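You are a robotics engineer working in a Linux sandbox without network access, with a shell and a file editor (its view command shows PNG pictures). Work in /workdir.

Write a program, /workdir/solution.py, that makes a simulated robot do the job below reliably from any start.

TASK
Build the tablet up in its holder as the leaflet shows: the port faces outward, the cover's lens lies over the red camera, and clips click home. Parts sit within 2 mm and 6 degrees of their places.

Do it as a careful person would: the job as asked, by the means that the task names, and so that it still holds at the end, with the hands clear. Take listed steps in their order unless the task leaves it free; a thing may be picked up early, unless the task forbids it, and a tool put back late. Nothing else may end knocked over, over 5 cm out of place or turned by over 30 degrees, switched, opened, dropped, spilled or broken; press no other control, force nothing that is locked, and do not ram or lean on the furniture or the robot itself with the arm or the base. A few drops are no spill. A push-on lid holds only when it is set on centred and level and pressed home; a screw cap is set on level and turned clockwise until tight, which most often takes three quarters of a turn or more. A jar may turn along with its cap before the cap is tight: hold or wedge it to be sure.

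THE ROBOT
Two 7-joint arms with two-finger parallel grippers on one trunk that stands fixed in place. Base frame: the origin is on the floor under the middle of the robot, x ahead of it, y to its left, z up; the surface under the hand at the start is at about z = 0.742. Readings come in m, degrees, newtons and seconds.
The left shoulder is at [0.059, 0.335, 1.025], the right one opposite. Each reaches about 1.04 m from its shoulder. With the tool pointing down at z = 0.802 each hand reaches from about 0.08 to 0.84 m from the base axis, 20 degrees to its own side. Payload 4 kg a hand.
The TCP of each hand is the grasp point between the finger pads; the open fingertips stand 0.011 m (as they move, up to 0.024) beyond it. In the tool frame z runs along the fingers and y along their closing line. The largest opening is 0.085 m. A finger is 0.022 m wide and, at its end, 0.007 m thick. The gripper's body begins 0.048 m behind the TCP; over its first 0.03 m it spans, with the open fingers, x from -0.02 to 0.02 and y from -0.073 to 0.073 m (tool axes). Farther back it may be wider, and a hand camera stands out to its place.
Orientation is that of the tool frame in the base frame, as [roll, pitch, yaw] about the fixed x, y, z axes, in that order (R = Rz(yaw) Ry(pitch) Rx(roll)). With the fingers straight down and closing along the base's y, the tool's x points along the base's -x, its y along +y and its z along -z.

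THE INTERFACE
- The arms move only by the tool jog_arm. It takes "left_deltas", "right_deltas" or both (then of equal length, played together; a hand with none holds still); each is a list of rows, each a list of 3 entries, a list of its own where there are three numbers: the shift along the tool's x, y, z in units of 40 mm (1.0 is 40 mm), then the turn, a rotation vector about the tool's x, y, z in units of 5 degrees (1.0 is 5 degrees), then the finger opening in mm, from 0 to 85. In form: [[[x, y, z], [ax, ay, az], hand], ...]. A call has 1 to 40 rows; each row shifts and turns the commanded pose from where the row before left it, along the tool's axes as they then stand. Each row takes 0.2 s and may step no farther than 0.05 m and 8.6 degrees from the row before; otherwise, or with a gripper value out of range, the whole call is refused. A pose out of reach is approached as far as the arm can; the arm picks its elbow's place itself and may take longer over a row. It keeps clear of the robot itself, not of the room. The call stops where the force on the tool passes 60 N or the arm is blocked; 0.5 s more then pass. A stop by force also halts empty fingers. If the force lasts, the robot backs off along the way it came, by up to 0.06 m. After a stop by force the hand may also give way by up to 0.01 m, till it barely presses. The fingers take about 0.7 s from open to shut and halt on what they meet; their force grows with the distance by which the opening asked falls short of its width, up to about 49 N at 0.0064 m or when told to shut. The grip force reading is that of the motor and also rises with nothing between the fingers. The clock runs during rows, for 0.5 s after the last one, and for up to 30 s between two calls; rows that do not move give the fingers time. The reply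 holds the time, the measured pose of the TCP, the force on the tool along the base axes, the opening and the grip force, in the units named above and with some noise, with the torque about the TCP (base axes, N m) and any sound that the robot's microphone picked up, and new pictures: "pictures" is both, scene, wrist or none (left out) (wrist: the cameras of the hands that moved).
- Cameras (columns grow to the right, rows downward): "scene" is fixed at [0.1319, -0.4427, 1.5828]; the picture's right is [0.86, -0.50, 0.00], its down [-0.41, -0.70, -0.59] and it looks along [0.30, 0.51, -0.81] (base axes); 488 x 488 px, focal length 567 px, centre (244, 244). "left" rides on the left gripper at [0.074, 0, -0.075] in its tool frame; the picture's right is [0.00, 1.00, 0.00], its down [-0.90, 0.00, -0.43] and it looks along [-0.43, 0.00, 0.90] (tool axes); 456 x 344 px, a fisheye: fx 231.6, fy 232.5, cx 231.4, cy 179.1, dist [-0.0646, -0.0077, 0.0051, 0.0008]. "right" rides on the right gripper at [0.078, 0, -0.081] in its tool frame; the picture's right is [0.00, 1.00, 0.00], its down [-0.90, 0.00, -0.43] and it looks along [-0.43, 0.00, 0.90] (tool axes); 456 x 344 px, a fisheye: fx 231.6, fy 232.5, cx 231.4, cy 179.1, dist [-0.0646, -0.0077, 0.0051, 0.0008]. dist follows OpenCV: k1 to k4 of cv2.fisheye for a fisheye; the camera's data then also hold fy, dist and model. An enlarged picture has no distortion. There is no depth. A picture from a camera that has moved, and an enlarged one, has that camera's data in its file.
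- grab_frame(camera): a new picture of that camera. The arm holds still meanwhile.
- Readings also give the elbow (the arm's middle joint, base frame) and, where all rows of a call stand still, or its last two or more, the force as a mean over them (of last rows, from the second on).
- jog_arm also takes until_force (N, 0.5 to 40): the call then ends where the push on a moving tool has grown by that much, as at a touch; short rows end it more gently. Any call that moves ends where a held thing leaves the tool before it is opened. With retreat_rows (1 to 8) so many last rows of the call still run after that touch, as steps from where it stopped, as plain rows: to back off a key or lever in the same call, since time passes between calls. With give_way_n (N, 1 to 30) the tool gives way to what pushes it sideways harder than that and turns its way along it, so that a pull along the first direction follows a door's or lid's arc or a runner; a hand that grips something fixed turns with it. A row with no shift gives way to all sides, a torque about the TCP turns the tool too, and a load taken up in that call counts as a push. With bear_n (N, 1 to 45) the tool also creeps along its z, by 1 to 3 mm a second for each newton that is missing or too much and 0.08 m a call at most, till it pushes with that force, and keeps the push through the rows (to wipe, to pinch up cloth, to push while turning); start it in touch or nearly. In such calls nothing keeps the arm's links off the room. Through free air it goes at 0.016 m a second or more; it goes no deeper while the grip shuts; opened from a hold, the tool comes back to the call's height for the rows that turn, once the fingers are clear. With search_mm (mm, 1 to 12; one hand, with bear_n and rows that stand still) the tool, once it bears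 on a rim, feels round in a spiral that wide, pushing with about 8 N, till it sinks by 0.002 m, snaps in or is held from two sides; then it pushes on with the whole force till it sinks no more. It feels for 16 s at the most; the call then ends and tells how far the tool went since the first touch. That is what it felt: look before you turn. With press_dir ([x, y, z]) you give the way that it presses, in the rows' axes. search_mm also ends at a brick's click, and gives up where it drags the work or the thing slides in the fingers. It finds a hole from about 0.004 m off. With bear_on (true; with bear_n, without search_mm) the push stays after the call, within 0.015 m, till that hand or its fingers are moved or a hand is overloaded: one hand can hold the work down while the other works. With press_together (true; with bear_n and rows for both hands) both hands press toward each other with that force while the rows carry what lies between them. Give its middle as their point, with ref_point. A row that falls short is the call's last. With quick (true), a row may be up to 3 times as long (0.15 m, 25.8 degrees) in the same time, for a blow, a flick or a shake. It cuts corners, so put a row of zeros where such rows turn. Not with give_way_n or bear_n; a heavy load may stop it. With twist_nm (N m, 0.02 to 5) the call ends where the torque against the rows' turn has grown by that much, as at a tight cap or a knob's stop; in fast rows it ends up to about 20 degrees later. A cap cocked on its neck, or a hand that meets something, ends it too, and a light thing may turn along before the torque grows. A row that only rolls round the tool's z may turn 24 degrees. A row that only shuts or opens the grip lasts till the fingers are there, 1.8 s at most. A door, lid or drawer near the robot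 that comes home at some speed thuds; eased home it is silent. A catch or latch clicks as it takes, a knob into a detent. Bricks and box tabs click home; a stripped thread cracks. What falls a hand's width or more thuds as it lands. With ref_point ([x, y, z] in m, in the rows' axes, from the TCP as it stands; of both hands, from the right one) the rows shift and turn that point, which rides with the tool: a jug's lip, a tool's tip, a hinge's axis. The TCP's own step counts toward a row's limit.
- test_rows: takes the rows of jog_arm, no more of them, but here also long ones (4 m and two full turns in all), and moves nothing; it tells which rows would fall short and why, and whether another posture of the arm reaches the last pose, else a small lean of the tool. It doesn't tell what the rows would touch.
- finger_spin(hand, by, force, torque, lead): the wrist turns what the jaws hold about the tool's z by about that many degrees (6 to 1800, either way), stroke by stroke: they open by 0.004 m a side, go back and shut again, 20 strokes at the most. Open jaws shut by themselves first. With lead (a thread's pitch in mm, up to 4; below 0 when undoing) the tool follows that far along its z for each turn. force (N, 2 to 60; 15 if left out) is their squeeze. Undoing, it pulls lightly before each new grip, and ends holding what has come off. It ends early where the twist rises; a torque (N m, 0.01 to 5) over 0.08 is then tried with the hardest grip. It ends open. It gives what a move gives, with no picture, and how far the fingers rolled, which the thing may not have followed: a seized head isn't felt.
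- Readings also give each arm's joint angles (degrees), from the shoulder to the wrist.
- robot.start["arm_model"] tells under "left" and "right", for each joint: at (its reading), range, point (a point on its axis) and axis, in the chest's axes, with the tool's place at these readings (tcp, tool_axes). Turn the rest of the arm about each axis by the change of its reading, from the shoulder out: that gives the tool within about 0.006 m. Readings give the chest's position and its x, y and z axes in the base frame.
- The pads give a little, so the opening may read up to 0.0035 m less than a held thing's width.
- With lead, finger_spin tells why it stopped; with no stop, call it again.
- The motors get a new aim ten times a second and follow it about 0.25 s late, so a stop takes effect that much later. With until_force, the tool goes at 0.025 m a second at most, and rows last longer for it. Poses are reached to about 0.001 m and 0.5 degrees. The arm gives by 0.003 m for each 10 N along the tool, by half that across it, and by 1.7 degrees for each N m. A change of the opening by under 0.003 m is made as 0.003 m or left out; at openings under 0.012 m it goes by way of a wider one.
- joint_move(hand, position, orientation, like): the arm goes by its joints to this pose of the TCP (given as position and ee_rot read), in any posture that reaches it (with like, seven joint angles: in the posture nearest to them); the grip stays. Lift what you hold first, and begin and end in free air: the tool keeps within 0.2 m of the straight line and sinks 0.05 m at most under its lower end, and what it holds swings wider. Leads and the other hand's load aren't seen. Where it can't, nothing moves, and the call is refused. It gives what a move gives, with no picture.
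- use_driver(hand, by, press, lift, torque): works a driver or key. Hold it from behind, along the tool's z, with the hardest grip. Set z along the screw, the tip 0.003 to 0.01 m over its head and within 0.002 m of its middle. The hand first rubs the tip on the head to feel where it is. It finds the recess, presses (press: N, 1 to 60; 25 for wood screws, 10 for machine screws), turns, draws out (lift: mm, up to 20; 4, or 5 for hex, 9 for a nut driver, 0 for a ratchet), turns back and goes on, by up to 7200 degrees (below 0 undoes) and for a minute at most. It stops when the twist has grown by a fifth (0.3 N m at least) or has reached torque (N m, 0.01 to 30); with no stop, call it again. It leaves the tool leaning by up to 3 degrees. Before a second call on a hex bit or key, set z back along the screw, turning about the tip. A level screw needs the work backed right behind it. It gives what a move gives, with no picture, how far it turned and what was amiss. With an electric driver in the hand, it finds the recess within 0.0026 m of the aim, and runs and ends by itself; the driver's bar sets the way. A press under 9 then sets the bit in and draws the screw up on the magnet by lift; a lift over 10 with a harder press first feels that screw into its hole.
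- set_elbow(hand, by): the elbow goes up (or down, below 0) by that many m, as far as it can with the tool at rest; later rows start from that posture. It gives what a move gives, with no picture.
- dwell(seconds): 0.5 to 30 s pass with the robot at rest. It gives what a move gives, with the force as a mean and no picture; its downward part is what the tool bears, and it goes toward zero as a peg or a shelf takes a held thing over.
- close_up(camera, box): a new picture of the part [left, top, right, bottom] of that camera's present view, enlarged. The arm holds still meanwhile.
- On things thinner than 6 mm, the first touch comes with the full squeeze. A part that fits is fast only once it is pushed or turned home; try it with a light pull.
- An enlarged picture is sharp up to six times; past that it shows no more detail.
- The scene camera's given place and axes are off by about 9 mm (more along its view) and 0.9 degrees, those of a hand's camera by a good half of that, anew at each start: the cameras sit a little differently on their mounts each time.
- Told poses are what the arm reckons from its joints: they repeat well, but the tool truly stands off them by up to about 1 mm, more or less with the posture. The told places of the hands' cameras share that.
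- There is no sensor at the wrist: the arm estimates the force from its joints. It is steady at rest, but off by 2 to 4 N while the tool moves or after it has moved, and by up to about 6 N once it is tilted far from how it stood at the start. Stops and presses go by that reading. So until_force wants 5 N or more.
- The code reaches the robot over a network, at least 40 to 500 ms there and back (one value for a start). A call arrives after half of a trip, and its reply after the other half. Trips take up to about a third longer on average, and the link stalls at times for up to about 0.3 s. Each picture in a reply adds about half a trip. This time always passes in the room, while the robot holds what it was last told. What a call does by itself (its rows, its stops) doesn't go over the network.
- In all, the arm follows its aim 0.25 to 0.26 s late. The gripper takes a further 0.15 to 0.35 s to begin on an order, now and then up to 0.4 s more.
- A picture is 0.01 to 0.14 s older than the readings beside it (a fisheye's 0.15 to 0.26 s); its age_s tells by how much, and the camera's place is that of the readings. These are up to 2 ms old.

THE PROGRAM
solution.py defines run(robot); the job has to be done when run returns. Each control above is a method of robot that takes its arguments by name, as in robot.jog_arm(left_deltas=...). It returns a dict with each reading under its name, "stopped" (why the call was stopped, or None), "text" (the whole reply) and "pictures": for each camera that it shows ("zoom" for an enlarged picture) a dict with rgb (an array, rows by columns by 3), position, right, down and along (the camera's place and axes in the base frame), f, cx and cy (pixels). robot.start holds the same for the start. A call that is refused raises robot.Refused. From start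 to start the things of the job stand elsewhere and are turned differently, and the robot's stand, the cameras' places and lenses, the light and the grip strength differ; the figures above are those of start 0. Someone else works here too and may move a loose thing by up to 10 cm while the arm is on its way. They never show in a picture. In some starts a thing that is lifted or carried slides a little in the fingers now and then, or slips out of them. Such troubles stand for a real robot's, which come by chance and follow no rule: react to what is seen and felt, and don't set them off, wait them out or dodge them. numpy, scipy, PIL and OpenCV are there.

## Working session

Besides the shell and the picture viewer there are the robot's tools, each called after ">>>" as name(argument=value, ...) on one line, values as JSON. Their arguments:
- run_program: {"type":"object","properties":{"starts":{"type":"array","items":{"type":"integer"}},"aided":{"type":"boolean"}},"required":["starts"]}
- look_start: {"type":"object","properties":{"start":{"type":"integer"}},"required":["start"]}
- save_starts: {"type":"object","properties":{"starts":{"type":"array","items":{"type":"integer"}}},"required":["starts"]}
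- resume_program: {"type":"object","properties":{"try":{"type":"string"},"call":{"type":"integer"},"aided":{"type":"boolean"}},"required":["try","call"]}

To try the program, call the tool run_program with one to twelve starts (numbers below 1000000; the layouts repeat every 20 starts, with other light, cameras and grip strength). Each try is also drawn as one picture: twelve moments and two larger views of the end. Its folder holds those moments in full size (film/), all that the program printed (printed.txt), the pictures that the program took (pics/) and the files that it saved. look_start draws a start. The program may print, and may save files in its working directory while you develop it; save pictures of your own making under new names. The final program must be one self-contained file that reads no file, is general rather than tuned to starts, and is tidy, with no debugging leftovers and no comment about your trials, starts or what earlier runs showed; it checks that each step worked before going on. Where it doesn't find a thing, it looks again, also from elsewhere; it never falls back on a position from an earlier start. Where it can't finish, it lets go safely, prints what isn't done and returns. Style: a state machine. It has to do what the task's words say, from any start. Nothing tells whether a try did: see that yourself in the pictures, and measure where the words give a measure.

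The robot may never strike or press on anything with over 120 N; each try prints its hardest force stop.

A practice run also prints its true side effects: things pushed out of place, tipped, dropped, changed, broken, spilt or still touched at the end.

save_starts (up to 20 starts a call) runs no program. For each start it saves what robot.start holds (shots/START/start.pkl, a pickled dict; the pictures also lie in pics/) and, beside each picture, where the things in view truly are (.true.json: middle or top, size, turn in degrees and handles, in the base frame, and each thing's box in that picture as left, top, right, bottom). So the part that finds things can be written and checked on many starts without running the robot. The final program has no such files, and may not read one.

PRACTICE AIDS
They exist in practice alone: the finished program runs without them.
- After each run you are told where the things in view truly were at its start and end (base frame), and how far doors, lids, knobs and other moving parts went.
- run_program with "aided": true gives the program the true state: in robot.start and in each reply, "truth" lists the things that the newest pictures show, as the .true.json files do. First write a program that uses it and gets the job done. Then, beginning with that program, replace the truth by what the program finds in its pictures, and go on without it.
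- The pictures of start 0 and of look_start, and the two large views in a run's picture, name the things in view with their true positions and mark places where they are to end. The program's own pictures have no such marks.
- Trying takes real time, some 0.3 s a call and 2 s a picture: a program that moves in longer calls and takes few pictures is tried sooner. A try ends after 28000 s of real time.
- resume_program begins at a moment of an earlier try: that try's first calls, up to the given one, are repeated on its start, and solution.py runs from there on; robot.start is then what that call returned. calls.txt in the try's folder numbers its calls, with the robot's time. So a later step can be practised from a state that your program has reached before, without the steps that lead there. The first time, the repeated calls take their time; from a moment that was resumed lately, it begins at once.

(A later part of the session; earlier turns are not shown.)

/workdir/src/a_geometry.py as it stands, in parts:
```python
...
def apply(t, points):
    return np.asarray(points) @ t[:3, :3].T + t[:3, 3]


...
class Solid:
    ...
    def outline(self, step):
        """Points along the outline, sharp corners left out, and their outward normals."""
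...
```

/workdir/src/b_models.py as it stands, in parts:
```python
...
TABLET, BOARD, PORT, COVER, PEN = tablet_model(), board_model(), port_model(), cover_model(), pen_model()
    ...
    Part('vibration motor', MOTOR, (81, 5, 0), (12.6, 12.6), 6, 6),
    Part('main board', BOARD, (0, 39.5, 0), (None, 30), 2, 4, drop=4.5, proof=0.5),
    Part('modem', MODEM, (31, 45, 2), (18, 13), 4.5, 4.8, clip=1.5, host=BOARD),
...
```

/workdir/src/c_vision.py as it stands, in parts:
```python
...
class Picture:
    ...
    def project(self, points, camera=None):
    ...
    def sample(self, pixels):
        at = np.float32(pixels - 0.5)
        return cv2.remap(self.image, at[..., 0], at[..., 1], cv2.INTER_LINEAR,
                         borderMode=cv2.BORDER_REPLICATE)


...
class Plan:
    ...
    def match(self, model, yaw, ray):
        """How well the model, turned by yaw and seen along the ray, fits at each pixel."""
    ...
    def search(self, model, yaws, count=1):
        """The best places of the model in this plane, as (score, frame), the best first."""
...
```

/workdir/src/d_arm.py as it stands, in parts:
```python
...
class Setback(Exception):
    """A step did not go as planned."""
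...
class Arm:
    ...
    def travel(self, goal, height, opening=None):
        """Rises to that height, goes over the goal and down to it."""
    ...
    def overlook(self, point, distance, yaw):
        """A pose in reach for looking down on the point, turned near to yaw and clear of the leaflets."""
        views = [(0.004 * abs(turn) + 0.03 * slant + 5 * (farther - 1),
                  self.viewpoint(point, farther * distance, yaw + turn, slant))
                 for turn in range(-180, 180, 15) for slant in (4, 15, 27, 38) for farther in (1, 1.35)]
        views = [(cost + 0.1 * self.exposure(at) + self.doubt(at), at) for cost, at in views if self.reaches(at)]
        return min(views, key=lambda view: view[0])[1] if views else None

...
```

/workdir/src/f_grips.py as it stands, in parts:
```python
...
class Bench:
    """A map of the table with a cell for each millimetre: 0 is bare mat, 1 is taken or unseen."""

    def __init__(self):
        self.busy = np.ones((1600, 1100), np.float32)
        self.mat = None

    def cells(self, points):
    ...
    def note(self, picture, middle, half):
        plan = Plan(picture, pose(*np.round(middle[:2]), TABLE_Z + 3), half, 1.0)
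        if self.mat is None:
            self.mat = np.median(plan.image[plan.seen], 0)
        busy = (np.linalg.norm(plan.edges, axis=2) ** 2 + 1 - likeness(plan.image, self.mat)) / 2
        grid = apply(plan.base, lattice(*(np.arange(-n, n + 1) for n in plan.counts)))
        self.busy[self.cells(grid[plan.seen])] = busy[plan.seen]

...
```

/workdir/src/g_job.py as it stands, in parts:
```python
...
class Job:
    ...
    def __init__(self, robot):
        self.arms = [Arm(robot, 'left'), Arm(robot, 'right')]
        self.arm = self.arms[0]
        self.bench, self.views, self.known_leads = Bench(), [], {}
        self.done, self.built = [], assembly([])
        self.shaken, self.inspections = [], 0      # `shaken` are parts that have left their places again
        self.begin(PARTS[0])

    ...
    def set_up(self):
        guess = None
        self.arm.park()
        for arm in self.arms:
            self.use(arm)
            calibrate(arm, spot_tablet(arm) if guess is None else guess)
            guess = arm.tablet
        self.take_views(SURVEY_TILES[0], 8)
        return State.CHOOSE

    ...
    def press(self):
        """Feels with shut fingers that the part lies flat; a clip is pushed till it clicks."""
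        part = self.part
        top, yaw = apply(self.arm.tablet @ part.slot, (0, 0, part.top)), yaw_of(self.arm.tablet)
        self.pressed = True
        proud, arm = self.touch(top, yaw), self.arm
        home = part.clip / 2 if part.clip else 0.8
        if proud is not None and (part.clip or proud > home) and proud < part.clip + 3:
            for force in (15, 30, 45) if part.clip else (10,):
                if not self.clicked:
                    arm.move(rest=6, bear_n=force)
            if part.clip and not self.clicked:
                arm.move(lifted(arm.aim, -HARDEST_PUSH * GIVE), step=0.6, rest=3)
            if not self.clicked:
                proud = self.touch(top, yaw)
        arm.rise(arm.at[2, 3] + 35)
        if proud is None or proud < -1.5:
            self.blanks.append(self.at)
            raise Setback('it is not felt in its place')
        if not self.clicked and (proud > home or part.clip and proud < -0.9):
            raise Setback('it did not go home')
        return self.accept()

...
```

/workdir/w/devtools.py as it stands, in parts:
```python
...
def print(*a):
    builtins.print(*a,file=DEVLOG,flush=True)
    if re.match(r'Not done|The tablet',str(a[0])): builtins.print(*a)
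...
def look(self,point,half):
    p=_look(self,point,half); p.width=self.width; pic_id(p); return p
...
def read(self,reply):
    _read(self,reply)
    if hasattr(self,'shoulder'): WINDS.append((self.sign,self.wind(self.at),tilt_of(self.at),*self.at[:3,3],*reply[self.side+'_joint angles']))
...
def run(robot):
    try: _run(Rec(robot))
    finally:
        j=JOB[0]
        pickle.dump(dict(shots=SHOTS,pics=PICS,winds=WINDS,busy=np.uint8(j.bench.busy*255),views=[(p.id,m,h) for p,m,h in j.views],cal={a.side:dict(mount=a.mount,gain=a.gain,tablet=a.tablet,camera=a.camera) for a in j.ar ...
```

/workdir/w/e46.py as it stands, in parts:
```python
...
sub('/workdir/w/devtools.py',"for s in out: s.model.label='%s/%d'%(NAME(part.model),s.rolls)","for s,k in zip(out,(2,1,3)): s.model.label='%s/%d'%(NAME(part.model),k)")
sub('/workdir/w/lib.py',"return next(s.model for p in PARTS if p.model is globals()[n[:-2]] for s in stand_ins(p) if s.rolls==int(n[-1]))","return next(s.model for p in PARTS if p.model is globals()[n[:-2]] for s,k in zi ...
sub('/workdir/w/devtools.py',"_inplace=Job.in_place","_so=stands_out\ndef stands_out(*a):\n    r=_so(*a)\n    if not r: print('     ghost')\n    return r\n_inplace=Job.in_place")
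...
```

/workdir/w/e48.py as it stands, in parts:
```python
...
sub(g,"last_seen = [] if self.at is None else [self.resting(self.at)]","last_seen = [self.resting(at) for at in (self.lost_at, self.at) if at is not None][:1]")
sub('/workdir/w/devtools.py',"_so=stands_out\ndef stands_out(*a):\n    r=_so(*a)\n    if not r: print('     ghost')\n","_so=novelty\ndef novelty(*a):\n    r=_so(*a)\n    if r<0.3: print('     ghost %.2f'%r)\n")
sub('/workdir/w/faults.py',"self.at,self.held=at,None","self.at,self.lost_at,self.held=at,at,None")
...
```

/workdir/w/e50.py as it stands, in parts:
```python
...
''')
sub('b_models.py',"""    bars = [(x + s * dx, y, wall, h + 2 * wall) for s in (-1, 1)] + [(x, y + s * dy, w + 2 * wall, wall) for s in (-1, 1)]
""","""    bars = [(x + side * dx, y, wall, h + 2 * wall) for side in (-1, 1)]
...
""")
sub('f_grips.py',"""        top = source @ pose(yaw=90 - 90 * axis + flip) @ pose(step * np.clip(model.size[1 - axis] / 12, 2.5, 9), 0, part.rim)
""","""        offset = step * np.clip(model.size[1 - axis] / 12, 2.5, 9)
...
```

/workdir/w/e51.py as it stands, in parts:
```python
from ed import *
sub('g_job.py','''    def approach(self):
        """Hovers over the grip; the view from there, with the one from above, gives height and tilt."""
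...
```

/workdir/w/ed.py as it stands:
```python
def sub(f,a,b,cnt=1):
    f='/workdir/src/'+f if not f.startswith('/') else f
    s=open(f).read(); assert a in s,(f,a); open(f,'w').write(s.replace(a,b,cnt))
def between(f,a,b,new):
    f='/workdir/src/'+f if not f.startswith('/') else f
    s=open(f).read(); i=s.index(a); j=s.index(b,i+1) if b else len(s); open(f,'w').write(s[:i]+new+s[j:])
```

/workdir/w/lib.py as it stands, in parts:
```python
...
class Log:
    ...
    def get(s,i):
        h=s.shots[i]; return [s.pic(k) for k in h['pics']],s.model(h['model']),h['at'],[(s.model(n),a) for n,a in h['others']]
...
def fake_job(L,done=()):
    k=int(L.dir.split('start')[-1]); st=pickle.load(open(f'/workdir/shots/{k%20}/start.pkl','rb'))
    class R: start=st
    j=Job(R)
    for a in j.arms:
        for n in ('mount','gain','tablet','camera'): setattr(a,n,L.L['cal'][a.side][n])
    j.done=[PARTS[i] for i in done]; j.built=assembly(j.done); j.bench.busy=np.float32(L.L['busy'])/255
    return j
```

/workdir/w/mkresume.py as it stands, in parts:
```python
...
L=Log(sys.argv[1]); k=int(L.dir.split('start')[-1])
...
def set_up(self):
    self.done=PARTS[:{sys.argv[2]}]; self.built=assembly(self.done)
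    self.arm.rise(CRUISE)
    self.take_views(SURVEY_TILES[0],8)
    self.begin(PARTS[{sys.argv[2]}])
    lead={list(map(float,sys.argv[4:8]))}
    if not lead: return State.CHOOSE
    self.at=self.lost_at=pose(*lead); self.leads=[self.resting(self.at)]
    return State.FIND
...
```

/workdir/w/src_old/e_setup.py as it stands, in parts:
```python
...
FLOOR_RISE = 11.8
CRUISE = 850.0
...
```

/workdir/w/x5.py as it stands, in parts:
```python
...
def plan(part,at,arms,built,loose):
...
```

View /workdir/w/a.png

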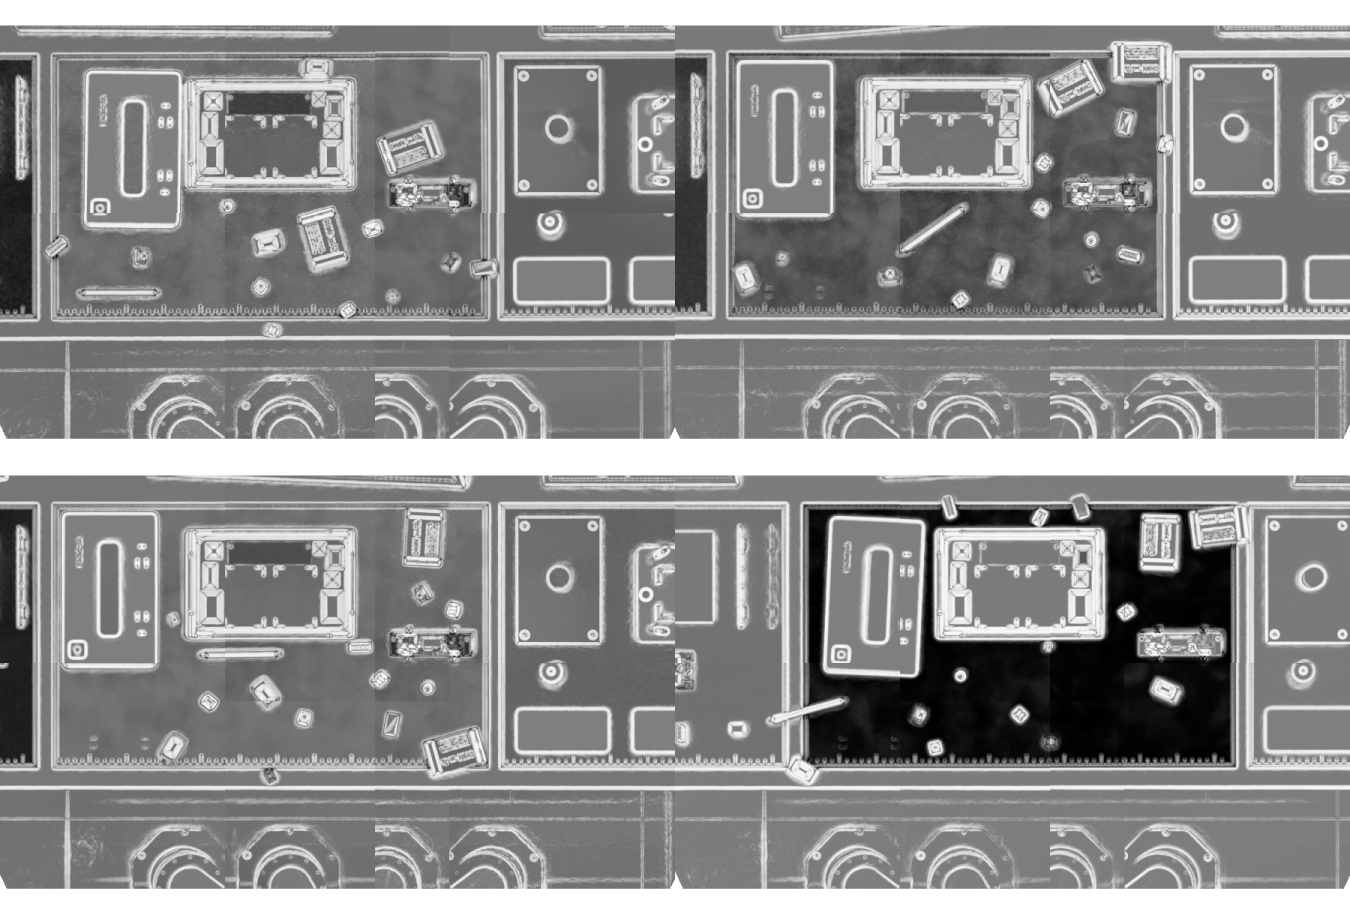

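```bash
cd /workdir/w; cat > e52.py <<'E'
from ed import *
s=open('/workdir/src/e_setup.py').read()
s+='''

def mat_colour(arm):
    """The colour of the mat, as it is seen round the holder."""
    middle = arm.tablet[:3, 3]
    arm.travel(arm.overlook(middle, 330, 45 * arm.sign), CRUISE, opening=85)
    picture = arm.look(middle, 180)
    points, normals = TABLET.box.outline(3)
    around = apply(arm.tablet, np.c_[points + 20 * normals, np.full(len(points), -FLOOR_RISE)])
    return np.median(picture.sample(picture.project(around[None])), (0, 1))
'''
open('/workdir/src/e_setup.py','w').write(s)
sub('f_grips.py','''    def __init__(self):
        self.busy = np.ones((1600, 1100), np.float32)
        self.mat = None
''','''    def __init__(self, mat):
        self.mat = mat        # its colour
        self.busy = np.ones((1600, 1100), np.float32)
''')
sub('f_grips.py','''        if self.mat is None:
            self.mat = np.median(plan.image[plan.seen], 0)
''','')
sub('g_job.py','self.bench, self.views, self.known_leads = Bench(), [], {}','self.bench, self.views, self.known_leads = None, [], {}')
sub('g_job.py','''            guess = arm.tablet
        self.take_views''','''            guess = arm.tablet
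        self.bench = Bench(mat_colour(self.arm))
        self.take_views''')
sub('/workdir/w/devtools.py','busy=np.uint8(j.bench.busy*255),','busy=np.uint8(j.bench.busy*255),mat=j.bench.mat,')
sub('/workdir/w/lib.py','j.bench.busy=np','j.bench=Bench(L.L.get("mat",(40,100,119))); j.bench.busy=np')
E
python3 e52.py; grep -n 'take_views' mkresume.py; sed -i 's/^    self.take_views(SURVEY_TILES\[0\],8)/    self.bench=Bench(mat_colour(self.arm)); self.take_views(SURVEY_TILES[0],8)/' mkresume.py; grep -n 'take_views' mkresume.py; grep -n 'clutter\|crowding' ../src/*.py; f=../runs/044_start317/dev.txt; n=$(grep -n 'FIND main board' $f | head -1 | cut -d: -f1); sed -n "$n,+62p" $f | cut -c1-170;  grep -B16 -A30 'modem, check' ../runs/044_start308/dev.txt | cut -c1-170
```

```text
23:    self.take_views(SURVEY_TILES[0],8)
23:    self.bench=Bench(mat_colour(self.arm)); self.take_views(SURVEY_TILES[0],8)
../src/f_grips.py:53:    def clutter(self, points, weights=1.0):
../src/g_job.py:120:            clutter = self.bench.clutter(points, lowness) if self.part.lowest < 0 else 0
../src/g_job.py:122:            return (grip.cost + 6 * clutter + retry + 0.2 * (grip.arm is not self.arm)
../src/g_job.py:298:    def crowding(self, points, level):
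../src/g_job.py:300:        return np.mean(highest(self.scene, points) > level + 0.5) + self.bench.clutter(points)
../src/g_job.py:316:                crowded = self.crowding(apply(place, around), place[2, 3])
../src/g_job.py:530:            return (self.bench.clutter(apply(move @ part_at, area)) + abs(wrap(yaw_of(move))) / 30000
../src/g_job.py:600:                clutter = 0.2 if rise else self.bench.clutter(apply(spot, fingerprint))
../src/g_job.py:601:                yield 3 * clutter + 4 * (reach < 2.5 and rise > 0), lifted(spot, rise), reach
FIND main board [call 232, 561 s, cpu 136]
     pinpoint 0.47
     #61 fit_freely BOARD q=0.67 [553.97 -93.94 750.01] yaw -95.2 tilt 0.9 d [ 0.2  -0.21  1.15  0.9  -0.2   0.11]
APPROACH main board [call 234, 587 s, cpu 145]
     #62 fit_freely BOARD q=0.55 [553.85 -93.94 749.87] yaw -95.1 tilt 0.3 d [ 0.01 -0.12 -0.13 -0.95 -0.05  0.08]
PICK main board [call 236, 600 s, cpu 147]
     grip right hand [553.68 -95.85 775.64] yaw -95 rel [ 1.91 -0.   25.76  0.   25.    0.  ] w 30.0 room 6.7 bite 1.3 True cost 1.26 expo 0
     feel None tips 752.1 rel [ 0.02 -0.45 -0.64] [0.2, -0.6, 0.2]
     fingers 28.0 -> 30.0, 17 N [0.9, -1.1, -0.5]
CARRY main board [call 241, 611 s, cpu 147]
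SEAT main board [call 242, 614 s, cpu 147]
     #63 fit BOARD q=0.52 [660.86  88.94 766.68] yaw -89.7 tilt 0.5 d [0.24 0.14 0.09 0.22 0.1  0.35]
     pinpoint 0.20
     #64 fit_freely BOARD q=0.52 [660.86  88.92 766.76] yaw -89.7 tilt 1.2 d [ 0.26  0.14  0.18  0.95  0.15 -0.37]
     #65 fit built q=0.70 [621.16  90.02 754.77] yaw -90.0 tilt 0.0 d [-0.63  0.2   0.11 -0.02  0.02  0.01]
     feel None tips 760.7 rel [-0.16 -0.16 -0.2 ] [0.6, -0.7, 0.9]
     fingers 33.5 -> 33.1, 0 N [0.6, -0.7, 1.1]
CHECK main board [call 248, 624 s, cpu 149]
     pinpoint 0.44
     #66 fit_freely BOARD q=0.64 [660.75  89.63 755.98] yaw -90.3 tilt 1.5 d [-0.23  0.3   1.33  0.66  1.31 -0.14]
     #67 fit built q=0.71 [621.22  89.55 754.69] yaw -90.0 tilt 0.0 d [-0.16  0.26  0.03 -0.01 -0.01 -0.06]
     offset main board [-0.11  0.04  1.3   0.67  1.32 -0.22]
PRESS main board [call 250, 626 s, cpu 159]
     feel 783.4 tips 759.5 rel [ 0.74 -0.15  6.86] [0.3, -0.9, 4.3]
     bear 10 z 783.2 [-2.2, 0.3, 10.0]
     feel 783.7 tips 759.8 rel [-0.56  0.05  7.16] [-0.4, -0.6, 5.5]
main board, press: it did not go home
RECOVER main board [call 262, 664 s, cpu 159]
FIND main board [call 262, 664 s, cpu 159]
     pinpoint 0.43
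     #68 fit_freely BOARD q=0.69 [660.64  89.43 757.27] yaw -90.0 tilt 1.5 d [ 0.21 -0.11  2.36  0.45 -1.4   0.11]
APPROACH main board [call 264, 668 s, cpu 170]
     #69 fit_freely BOARD q=0.45 [660.96  89.77 756.34] yaw -90.0 tilt 0.3 d [-0.37  0.31 -0.92 -0.14  1.35  0.05]
NUDGE main board [call 266, 683 s, cpu 173]
     feel 783.3 tips 759.4 rel [ 0.24 -0.27  5.09] [-1.1, -0.6, 4.4]
     bear 8 z 783.2 [-0.3, -1.8, 7.6]
FIND main board [call 272, 700 s, cpu 173]
     pinpoint 0.43
     #70 fit_freely BOARD q=0.66 [660.68  89.55 756.94] yaw -90.1 tilt 1.8 d [ 0.28 -0.5   2.04  1.04 -1.46 -0.66]
     #71 fit built q=0.72 [621.16  89.7  754.76] yaw -89.9 tilt 0.0 d [ 0.11 -0.08 -0.12 -0.01  0.01 -0.06]
     offset main board [ 0.21  0.02  2.19  1.06 -1.47 -0.14]
PRESS main board [call 275, 705 s, cpu 183]
     feel 783.5 tips 759.6 rel [ 0.09 -0.55  6.74] [-0.2, -0.9, 3.2]
CHOOSE main board [call 279, 724 s, cpu 183]
     leads [(469.0, -8.0, 743.0, 95), (481.0, 353.0, 743.0, 149), (431.0, 251.0, 743.0, 122), (523.0, 16.0, 743.0, 0), (446.0, -105.0, 743.0, 0)]
FIND modem [call 279, 724 s, cpu 188]
     pinpoint 0.74
     #72 fit_freely MODEM q=0.78 [468.27  -8.28 743.05] yaw 94.4 tilt 0.2 d [ 0.06  0.06 -0.04  0.15 -0.18 -1.09]
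APPROACH modem [call 281, 734 s, cpu 190]
     #73 fit_freely MODEM q=0.90 [468.13  -8.27 742.47] yaw 94.3 tilt 0.3 d [ 0.02  0.14 -0.58 -0.08 -0.07 -0.03]
PICK modem [call 283, 740 s, cpu 192]
     grip left hand [468.13  -8.27 767.61] yaw 94 rel [  0.     0.    25.14   0.     0.   180.  ] w 13.0 room 1.0 bite 2.0 True cost -0.29 expo 0
     feel 767.1 tips 743.0 rel [-0.13 -0.43  6.6 ] [-1.2, -0.3, 4.1]
     fingers 8.0 -> 13.3, 21 N [-0.7, -0.4, 1.6]
CARRY modem [call 289, 752 s, cpu 192]
SEAT modem [call 290, 755 s, cpu 192]
     #74 fit MODEM q=0.97 [666.19  59.29 769.02] yaw -90.2 tilt 0.7 d [-0.24  0.01  0.12  0.07  1.06 -0.15]
     #75 fit built q=0.75 [621.36  89.56 754.92] yaw -89.9 tilt 0.0 d [ 0.21  0.16  0.04  0.01  0.02 -0.  ]
     #76 fit BOARD q=0.86 [660.95  89.74 754.94] yaw -89.7 tilt 0.0 d [-0.1   0.08  0.02  0.    0.02  0.17]
     feel 783.7 tips 759.6 rel [ 0.64 -0.37  7.55] [-1.1, -0.8, 4.3]
     fingers 16.5 -> 16.0, 0 N [0.1, -0.7, 1.0]
CHECK modem [call 296, 764 s, cpu 192]
     pinpoint 0.87
PICK modem [call 242, 586 s, cpu 168]
     grip left hand [ 434.56 -108.72  766.18] yaw 25 rel [  0.     0.    25.14   0.     0.   180.  ] w 13.0 room 1.0 bite 2.0 True cost -0.30 expo 0
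     feel 766.6 tips 742.6 rel [ 0.24 -0.28  7.53] [-1.4, 0.4, 5.5]
     fingers 8.0 -> 12.9, 25 N [-0.5, -0.6, 0.9]
CARRY modem [call 248, 597 s, cpu 168]
SEAT modem [call 249, 601 s, cpu 168]
     #70 fit MODEM q=0.90 [667.52  56.47 768.49] yaw -89.7 tilt 0.2 d [ 0.41  0.5   0.05 -0.03  0.43  0.25]
     #71 fit built q=0.79 [621.85  87.73 754.49] yaw -90.2 tilt 0.0 d [ 0.97  0.46 -0.01 -0.   -0.   -0.08]
     #72 fit BOARD q=0.83 [661.39  87.51 754.54] yaw -90.1 tilt 0.0 d [ 0.1   0.04  0.05 -0.   -0.01  0.06]
     feel 783.5 tips 759.4 rel [ 0.42 -0.57  7.97] [0.7, 0.6, 3.6]
     fingers 16.5 -> 15.8, 0 N [0.5, 0.5, 0.4]
CHECK modem [call 255, 609 s, cpu 169]
     pinpoint 0.78
     #73 fit_freely MODEM q=0.93 [667.    55.61 756.53] yaw 90.0 tilt 0.3 d [-0.11  0.04  0.03  0.24 -0.09  2.01]
     #74 fit built q=0.75 [622.11  88.9  754.5 ] yaw -90.1 tilt 0.0 d [-0.2   0.72 -0.    0.   -0.   -0.01]
     offset modem [   2.21   -0.05    0.03   -0.14   -0.38 -179.93]
modem, check: it lies off its place
RECOVER modem [call 257, 611 s, cpu 169]
FIND modem [call 257, 611 s, cpu 169]
     pinpoint 0.81
     #75 fit_freely MODEM q=0.93 [667.06  55.51 756.44] yaw 90.0 tilt 0.3 d [-0.09 -0.06  0.03  0.24 -0.08 -0.46]
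     #76 fit built q=0.76 [622.18  88.79 754.5 ] yaw -90.1 tilt 0.0 d [-0.01  0.5  -0.    0.    0.   -0.02]
     offset modem [   2.18   -0.04   -0.07   -0.13   -0.37 -179.89]
APPROACH modem [call 259, 615 s, cpu 172]
     #77 fit_freely MODEM q=0.85 [667.07  55.33 758.92] yaw 89.6 tilt 0.3 d [-0.18 -0.    2.49 -0.   -0.05 -0.35]
PICK modem [call 261, 621 s, cpu 175]
     grip left hand [667.07  55.33 784.07] yaw 90 rel [  0.     0.    25.14   0.     0.   180.  ] w 13.0 room 1.4 bite 2.0 True cost -0.17 expo 0
     feel 781.5 tips 757.5 rel [ 0.43 -0.23  4.96] [0.6, 0.1, 3.6]
     fingers 8.0 -> 12.9, 23 N [0.3, 0.6, 0.1]
CARRY modem [call 267, 633 s, cpu 175]
SEAT modem [call 268, 634 s, cpu 175]
     #78 fit MODEM q=0.96 [668.58  58.35 768.4 ] yaw -90.3 tilt 0.7 d [-0.99  0.6   0.11  0.01  0.81  0.02]
     #79 fit built q=0.70 [622.23  89.01 754.56] yaw -90.2 tilt 0.0 d [-0.23  0.35  0.06  0.01  0.01 -0.06]
     #80 fit BOARD q=0.85 [661.78  89.02 754.65] yaw -90.1 tilt 0.0 d [-0.12  0.05  0.08 -0.    0.01  0.11]
     feel 782.6 tips 758.5 rel [ 0.11 -0.58  7.15] [-2.0, 1.1, 4.4]
     fingers 16.5 -> 15.8, 0 N [-1.0, 0.4, 1.4]
CHECK modem [call 275, 644 s, cpu 175]
     pinpoint 0.83
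     #81 fit_freely MODEM q=1.00 [667.47  57.81 756.52] yaw 89.9 tilt 0.4 d [ 0.12  0.05  0.02  0.41 -0.02 -0.51]
     #82 fit built q=0.69 [622.19  88.8  754.51] yaw -90.1 tilt 0.0 d [-0.01  0.32  0.01  0.   -0.   -0.01]
     offset modem [  -0.11    0.35    0.02   -0.03   -0.65 -179.93]
PRESS modem [call 277, 646 s, cpu 176]
     feel 787.1 tips 763.2 rel [-0.24 -0.39  7.92] [-1.6, -0.1, 4.6]
   [281] heard: snap snap
     bear 15 z 785.6 [-5.2, 1.7, 13.3]
CHOOSE modem [call 283, 657 s, cpu 176]
     leads [(606.0, -204.0, 743.0, 163), (586.0, -46.0, 743.0, 54), (579.0, -39.0, 743.0, 54), (402.0, 65.0, 743.0, 41), (479.0, -104.0, 743.0, 122)]
```

```bash
cd /workdir/w; cat > t65.py <<'E'
import glob,re,collections,numpy as np
D=collections.defaultdict(list)
for f in sorted(glob.glob('/workdir/runs/0[34]*/dev.txt')):
    L=open(f).read().split('\n')
    for i,l in enumerate(L):
        m=re.match(r'PRESS (.*) \[call',l)
        if m:
            for k in L[i+1:i+4]:
                q=re.search(r'feel \S+ tips \S+ rel \[(.*?)\]',k)
                if q: D[m.group(1)].append((float(q.group(1).split()[2])-6,f.split('/')[-2])); break
for n,v in D.items(): print(n,len(v),' '.join('%.1f'%x for x,_ in sorted(v)))
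E
python3 t65.py
```

```text
antenna 5 -4.9 -0.2 0.0 0.1 0.2
small camera 3 -0.1 0.0 1.5
main board 19 0.0 0.0 0.1 0.2 0.3 0.3 0.3 0.3 0.3 0.4 0.4 0.5 0.5 0.5 0.5 0.7 0.8 0.9 0.9
modem 18 1.5 1.6 1.7 1.7 1.8 1.8 1.8 1.8 1.8 1.9 1.9 1.9 1.9 1.9 1.9 2.0 2.0 2.1
card reader 18 1.6 1.6 1.7 1.7 1.7 1.7 1.8 1.8 1.8 1.8 1.8 1.8 1.8 1.8 1.8 1.9 2.0 2.0
shield can 19 -1.2 1.2 1.3 1.3 1.5 1.5 1.5 1.5 1.6 1.6 1.6 1.6 1.6 1.6 1.8 1.8 1.8 1.9 2.1
right bridge 13 1.1 1.3 1.4 1.4 1.4 1.5 1.5 1.6 1.6 1.6 1.6 1.8 1.8
cover 17 0.4 0.5 0.7 0.7 0.8 0.8 0.8 0.9 0.9 0.9 1.0 1.0 1.1 1.1 1.1 4.0 4.1
pen 9 -5.2 -0.6 -0.6 -0.5 -0.5 -0.4 -0.4 -0.4 -0.1
left bridge 14 0.7 1.3 1.4 1.4 1.5 1.5 1.6 1.6 1.6 1.6 1.6 1.6 1.6 1.9
right battery 1 -0.2
right speaker 3 0.1 0.1 0.1
large camera 3 0.0 0.0 0.6
left battery 1 0.3
port board 2 0.2 0.3
vibration motor 1 1.9
left speaker 2 0.2 0.3
```

```bash
cd /workdir/runs; for f in 044*/dev.txt 039*/dev.txt 038*/dev.txt; do grep -A14 -E '^SEAT pen' $f | grep -v '#\|pinpoint' | cut -c1-110; grep -A5 '^PRESS pen' $f | cut -c1-110; echo; done | head -120; grep -l -A1 'PRESS cover' 0[34]*/dev.txt | while read f; do echo $f $(grep -A1 'PRESS cover' $f | grep -o 'rel \[[^]]*\]'); done
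```

```text
SEAT pen [call 579, 1548 s, cpu 395]
     feel 791.0 tips 766.9 rel [ 0.45 -0.32  5.43] [-0.5, 0.7, 3.4]
     fingers 13.0 -> 12.3, 0 N [-0.3, 0.3, 1.3]
CHECK pen [call 585, 1559 s, cpu 396]
     offset pen [  0.33  -0.12  -0.08   1.64  -0.04 179.9 ]
PRESS pen [call 587, 1561 s, cpu 400]
     feel 797.8 tips 773.9 rel [0.43 0.03 5.63] [-0.2, 0.9, 4.2]
   [591] heard: snap snap
     bear 15 z 797.5 [-2.7, 3.1, 15.1]
CHOOSE pen [call 593, 1577 s, cpu 400]
PRESS pen [call 587, 1561 s, cpu 400]
     feel 797.8 tips 773.9 rel [0.43 0.03 5.63] [-0.2, 0.9, 4.2]
   [591] heard: snap snap
     bear 15 z 797.5 [-2.7, 3.1, 15.1]
CHOOSE pen [call 593, 1577 s, cpu 400]
FINISH pen [call 593, 1577 s, cpu 400]

SEAT pen [call 492, 1186 s, cpu 344]
   [495] heard: snap snap
     feel 790.4 tips 766.3 rel [0.25 0.57 6.06] [-0.2, -2.1, 2.3]
     fingers 13.0 -> 12.7, 0 N [0.6, -2.0, 0.7]
CHECK pen [call 498, 1195 s, cpu 344]
     offset pen [   0.71    0.05    0.41   -0.64    0.04 -179.94]
CHOOSE pen [call 500, 1197 s, cpu 348]
FINISH pen [call 500, 1197 s, cpu 348]
The tablet is built.

SEAT pen [call 450, 1174 s, cpu 312]
     feel 790.0 tips 765.9 rel [-0.12  0.22  6.02] [0.5, -2.6, 2.0]
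     fingers 13.0 -> 12.8, 0 N [1.1, -2.7, 0.3]
CHECK pen [call 456, 1185 s, cpu 313]
     offset pen [  0.44  -0.25  -0.35   1.39  -0.06 179.95]
PRESS pen [call 458, 1187 s, cpu 317]
     feel 796.7 tips 772.8 rel [0.06 0.27 5.45] [0.6, -1.2, 4.3]
   [462] heard: snap snap
     bear 15 z 796.5 [-1.5, 1.2, 14.9]
CHOOSE pen [call 464, 1204 s, cpu 317]
PRESS pen [call 458, 1187 s, cpu 317]
     feel 796.7 tips 772.8 rel [0.06 0.27 5.45] [0.6, -1.2, 4.3]
   [462] heard: snap snap
     bear 15 z 796.5 [-1.5, 1.2, 14.9]
CHOOSE pen [call 464, 1204 s, cpu 317]
FINISH pen [call 464, 1204 s, cpu 317]

SEAT pen [call 522, 1262 s, cpu 344]
     feel 791.3 tips 767.2 rel [ 0.05 -0.21  5.91] [-0.8, 0.5, 4.0]
     fingers 13.0 -> 12.5, 0 N [-0.4, -0.2, 2.2]
CHECK pen [call 528, 1271 s, cpu 345]
     offset pen [  0.19  -0.13  -0.38   1.31  -0.05 179.9 ]
PRESS pen [call 530, 1273 s, cpu 349]
   [532] heard: snap snap
     feel 797.6 tips 773.7 rel [0.19 0.19 5.42] [-1.9, 1.8, 4.3]
CHOOSE pen [call 534, 1286 s, cpu 349]
FINISH pen [call 534, 1286 s, cpu 349]
PRESS pen [call 530, 1273 s, cpu 349]
   [532] heard: snap snap
     feel 797.6 tips 773.7 rel [0.19 0.19 5.42] [-1.9, 1.8, 4.3]
CHOOSE pen [call 534, 1286 s, cpu 349]
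FINISH pen [call 534, 1286 s, cpu 349]
The tablet is built.

SEAT pen [call 438, 1095 s, cpu 318]
     feel 790.4 tips 766.3 rel [ 0.62 -0.1   6.23] [-0.8, 0.4, 4.6]
     fingers 13.0 -> 12.5, 0 N [0.0, -0.4, 2.7]
CHECK pen [call 444, 1104 s, cpu 318]
     offset pen [  0.84   0.37  -0.04   1.14  -0.05 179.76]
PRESS pen [call 446, 1106 s, cpu 323]
   [448] heard: snap snap
     feel 797.5 tips 773.6 rel [ 0.19 -0.02  5.86] [-1.6, 1.0, 6.5]
CHOOSE pen [call 450, 1118 s, cpu 323]
FINISH pen [call 450, 1118 s, cpu 323]
PRESS pen [call 446, 1106 s, cpu 323]
   [448] heard: snap snap
     feel 797.5 tips 773.6 rel [ 0.19 -0.02  5.86] [-1.6, 1.0, 6.5]
CHOOSE pen [call 450, 1118 s, cpu 323]
FINISH pen [call 450, 1118 s, cpu 323]
The tablet is built.

SEAT pen [call 518, 1356 s, cpu 344]
   [521] heard: snap snap
     feel 791.5 tips 767.4 rel [-0.01 -0.61  6.1 ] [-0.8, -0.2, 4.5]
     fingers 13.0 -> 12.9, 0 N [-0.3, -0.3, 2.5]
CHECK pen [call 524, 1366 s, cpu 345]
     offset pen [  1.01   0.43   1.78  -6.47  -0.   179.86]
CHOOSE pen [call 526, 1368 s, cpu 348]
FINISH pen [call 526, 1368 s, cpu 348]
The tablet is built.

SEAT pen [call 594, 1525 s, cpu 400]
     feel 791.0 tips 766.9 rel [0.02 0.28 4.65] [-1.7, -1.7, 4.8]
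     fingers 13.0 -> 12.8, 0 N [-1.2, -1.3, 1.9]
CHECK pen [call 600, 1535 s, cpu 401]
     offset pen [  -0.39    0.03   -0.23    1.38    0.04 -179.96]
PRESS pen [call 602, 1537 s, cpu 404]
     feel 798.3 tips 774.4 rel [0.36 0.31 5.43] [-1.3, -1.5, 4.9]
   [606] heard: snap snap
     bear 15 z 798.0 [-4.2, -3.0, 15.5]
CHOOSE pen [call 608, 1553 s, cpu 404]
PRESS pen [call 602, 1537 s, cpu 404]
     feel 798.3 tips 774.4 rel [0.36 0.31 5.43] [-1.3, -1.5, 4.9]
   [606] heard: snap snap
     bear 15 z 798.0 [-4.2, -3.0, 15.5]
CHOOSE pen [call 608, 1553 s, cpu 404]
FINISH pen [call 608, 1553 s, cpu 404]

SEAT pen [call 615, 1455 s, cpu 419]
   [618] heard: snap snap
     feel 790.2 tips 766.1 rel [ 0.38 -0.28  5.88] [-0.7, 0.0, 3.5]
     fingers 13.0 -> 12.4, 0 N [0.0, 0.0, 1.4]
CHECK pen [call 621, 1464 s, cpu 420]
     offset pen [  -0.52    0.44    0.24    0.41    0.03 -179.76]
CHOOSE pen [call 623, 1466 s, cpu 424]
FINISH pen [call 623, 1466 s, cpu 424]
The tablet is built.

SEAT pen [call 605, 1564 s, cpu 432]
   [608] heard: snap snap
     feel 792.3 tips 768.2 rel [ 0.16 -0.09  6.38] [-0.1, 3.4, 2.7]
     fingers 13.0 -> 12.8, 0 N [0.9, 2.5, 1.0]
CHECK pen [call 611, 1574 s, cpu 433]
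031_start104/dev.txt rel [ 0.18 -0.36 6.94]
031_start112/dev.txt rel [ 0.31 -0.4 6.93]
031_start117/dev.txt rel [0.54 0.05 6.42]
031_start118/dev.txt rel [ 0.74 -0.1 7.09]
031_start119/dev.txt rel [ 0.49 -0.16 6.73]
038_start10/dev.txt rel [0.42 0.22 7.04]
038_start3/dev.txt rel [ 0.48 0.11 10.02] rel [ 0.41 -0.68 10.12]
039_start10/dev.txt rel [ 0.39 -0.04 6.73]
039_start15/dev.txt rel [-0.11 -0.28 7.06]
039_start3/dev.txt rel [ 0.31 -0.56 7.11]
044_start300/dev.txt rel [ 0.98 -0.21 6.83]
044_start302/dev.txt rel [ 0.14 -0.6 6.91]
044_start305/dev.txt rel [ 0.32 -0.36 6.95]
044_start308/dev.txt rel [0.95 0.17 6.82]
044_start312/dev.txt rel [0.8 0.09 6.76]
044_start317/dev.txt rel [0.34 0.04 6.54]
```

```bash
cd /workdir/w; cat > e53.py <<'E'
from ed import *
sub('b_models.py',"(None, 30), 2, 4, drop=4.5","(None, 30), 2, 4.4, drop=4.5")
sub('g_job.py','''        if not self.clicked and (proud > home or part.clip and proud < -0.9):
            raise Setback('it did not go home')
''','''        needs_click = part.model in (COVER, PEN)      # these hardly sink, so their height does not tell
        if not self.clicked and (needs_click or proud > home or part.clip and proud < -0.9):
            raise Setback('it did not go home')
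''')
E
python3 e53.py; ./mk.sh w/devtools.py; grep -n 'part.top\|\.top\b' ../src/[fg]*.py | cut -c1-170
```

```text
../src/g_job.py:548:        arm, width, height = self.arm, self.grip.width, self.part.top
../src/g_job.py:576:        proud, arm = self.touch(apply(self.at, (0, 0, part.top)), yaw_of(start), leeway=16), self.arm
../src/g_job.py:577:        if proud is None or proud < -0.75 * part.top or headroom(self.scene, arm.at, pads(0, 0)) > -0.8:
../src/g_job.py:629:        top, yaw = apply(self.arm.tablet @ part.slot, (0, 0, part.top)), yaw_of(self.arm.tablet)
```

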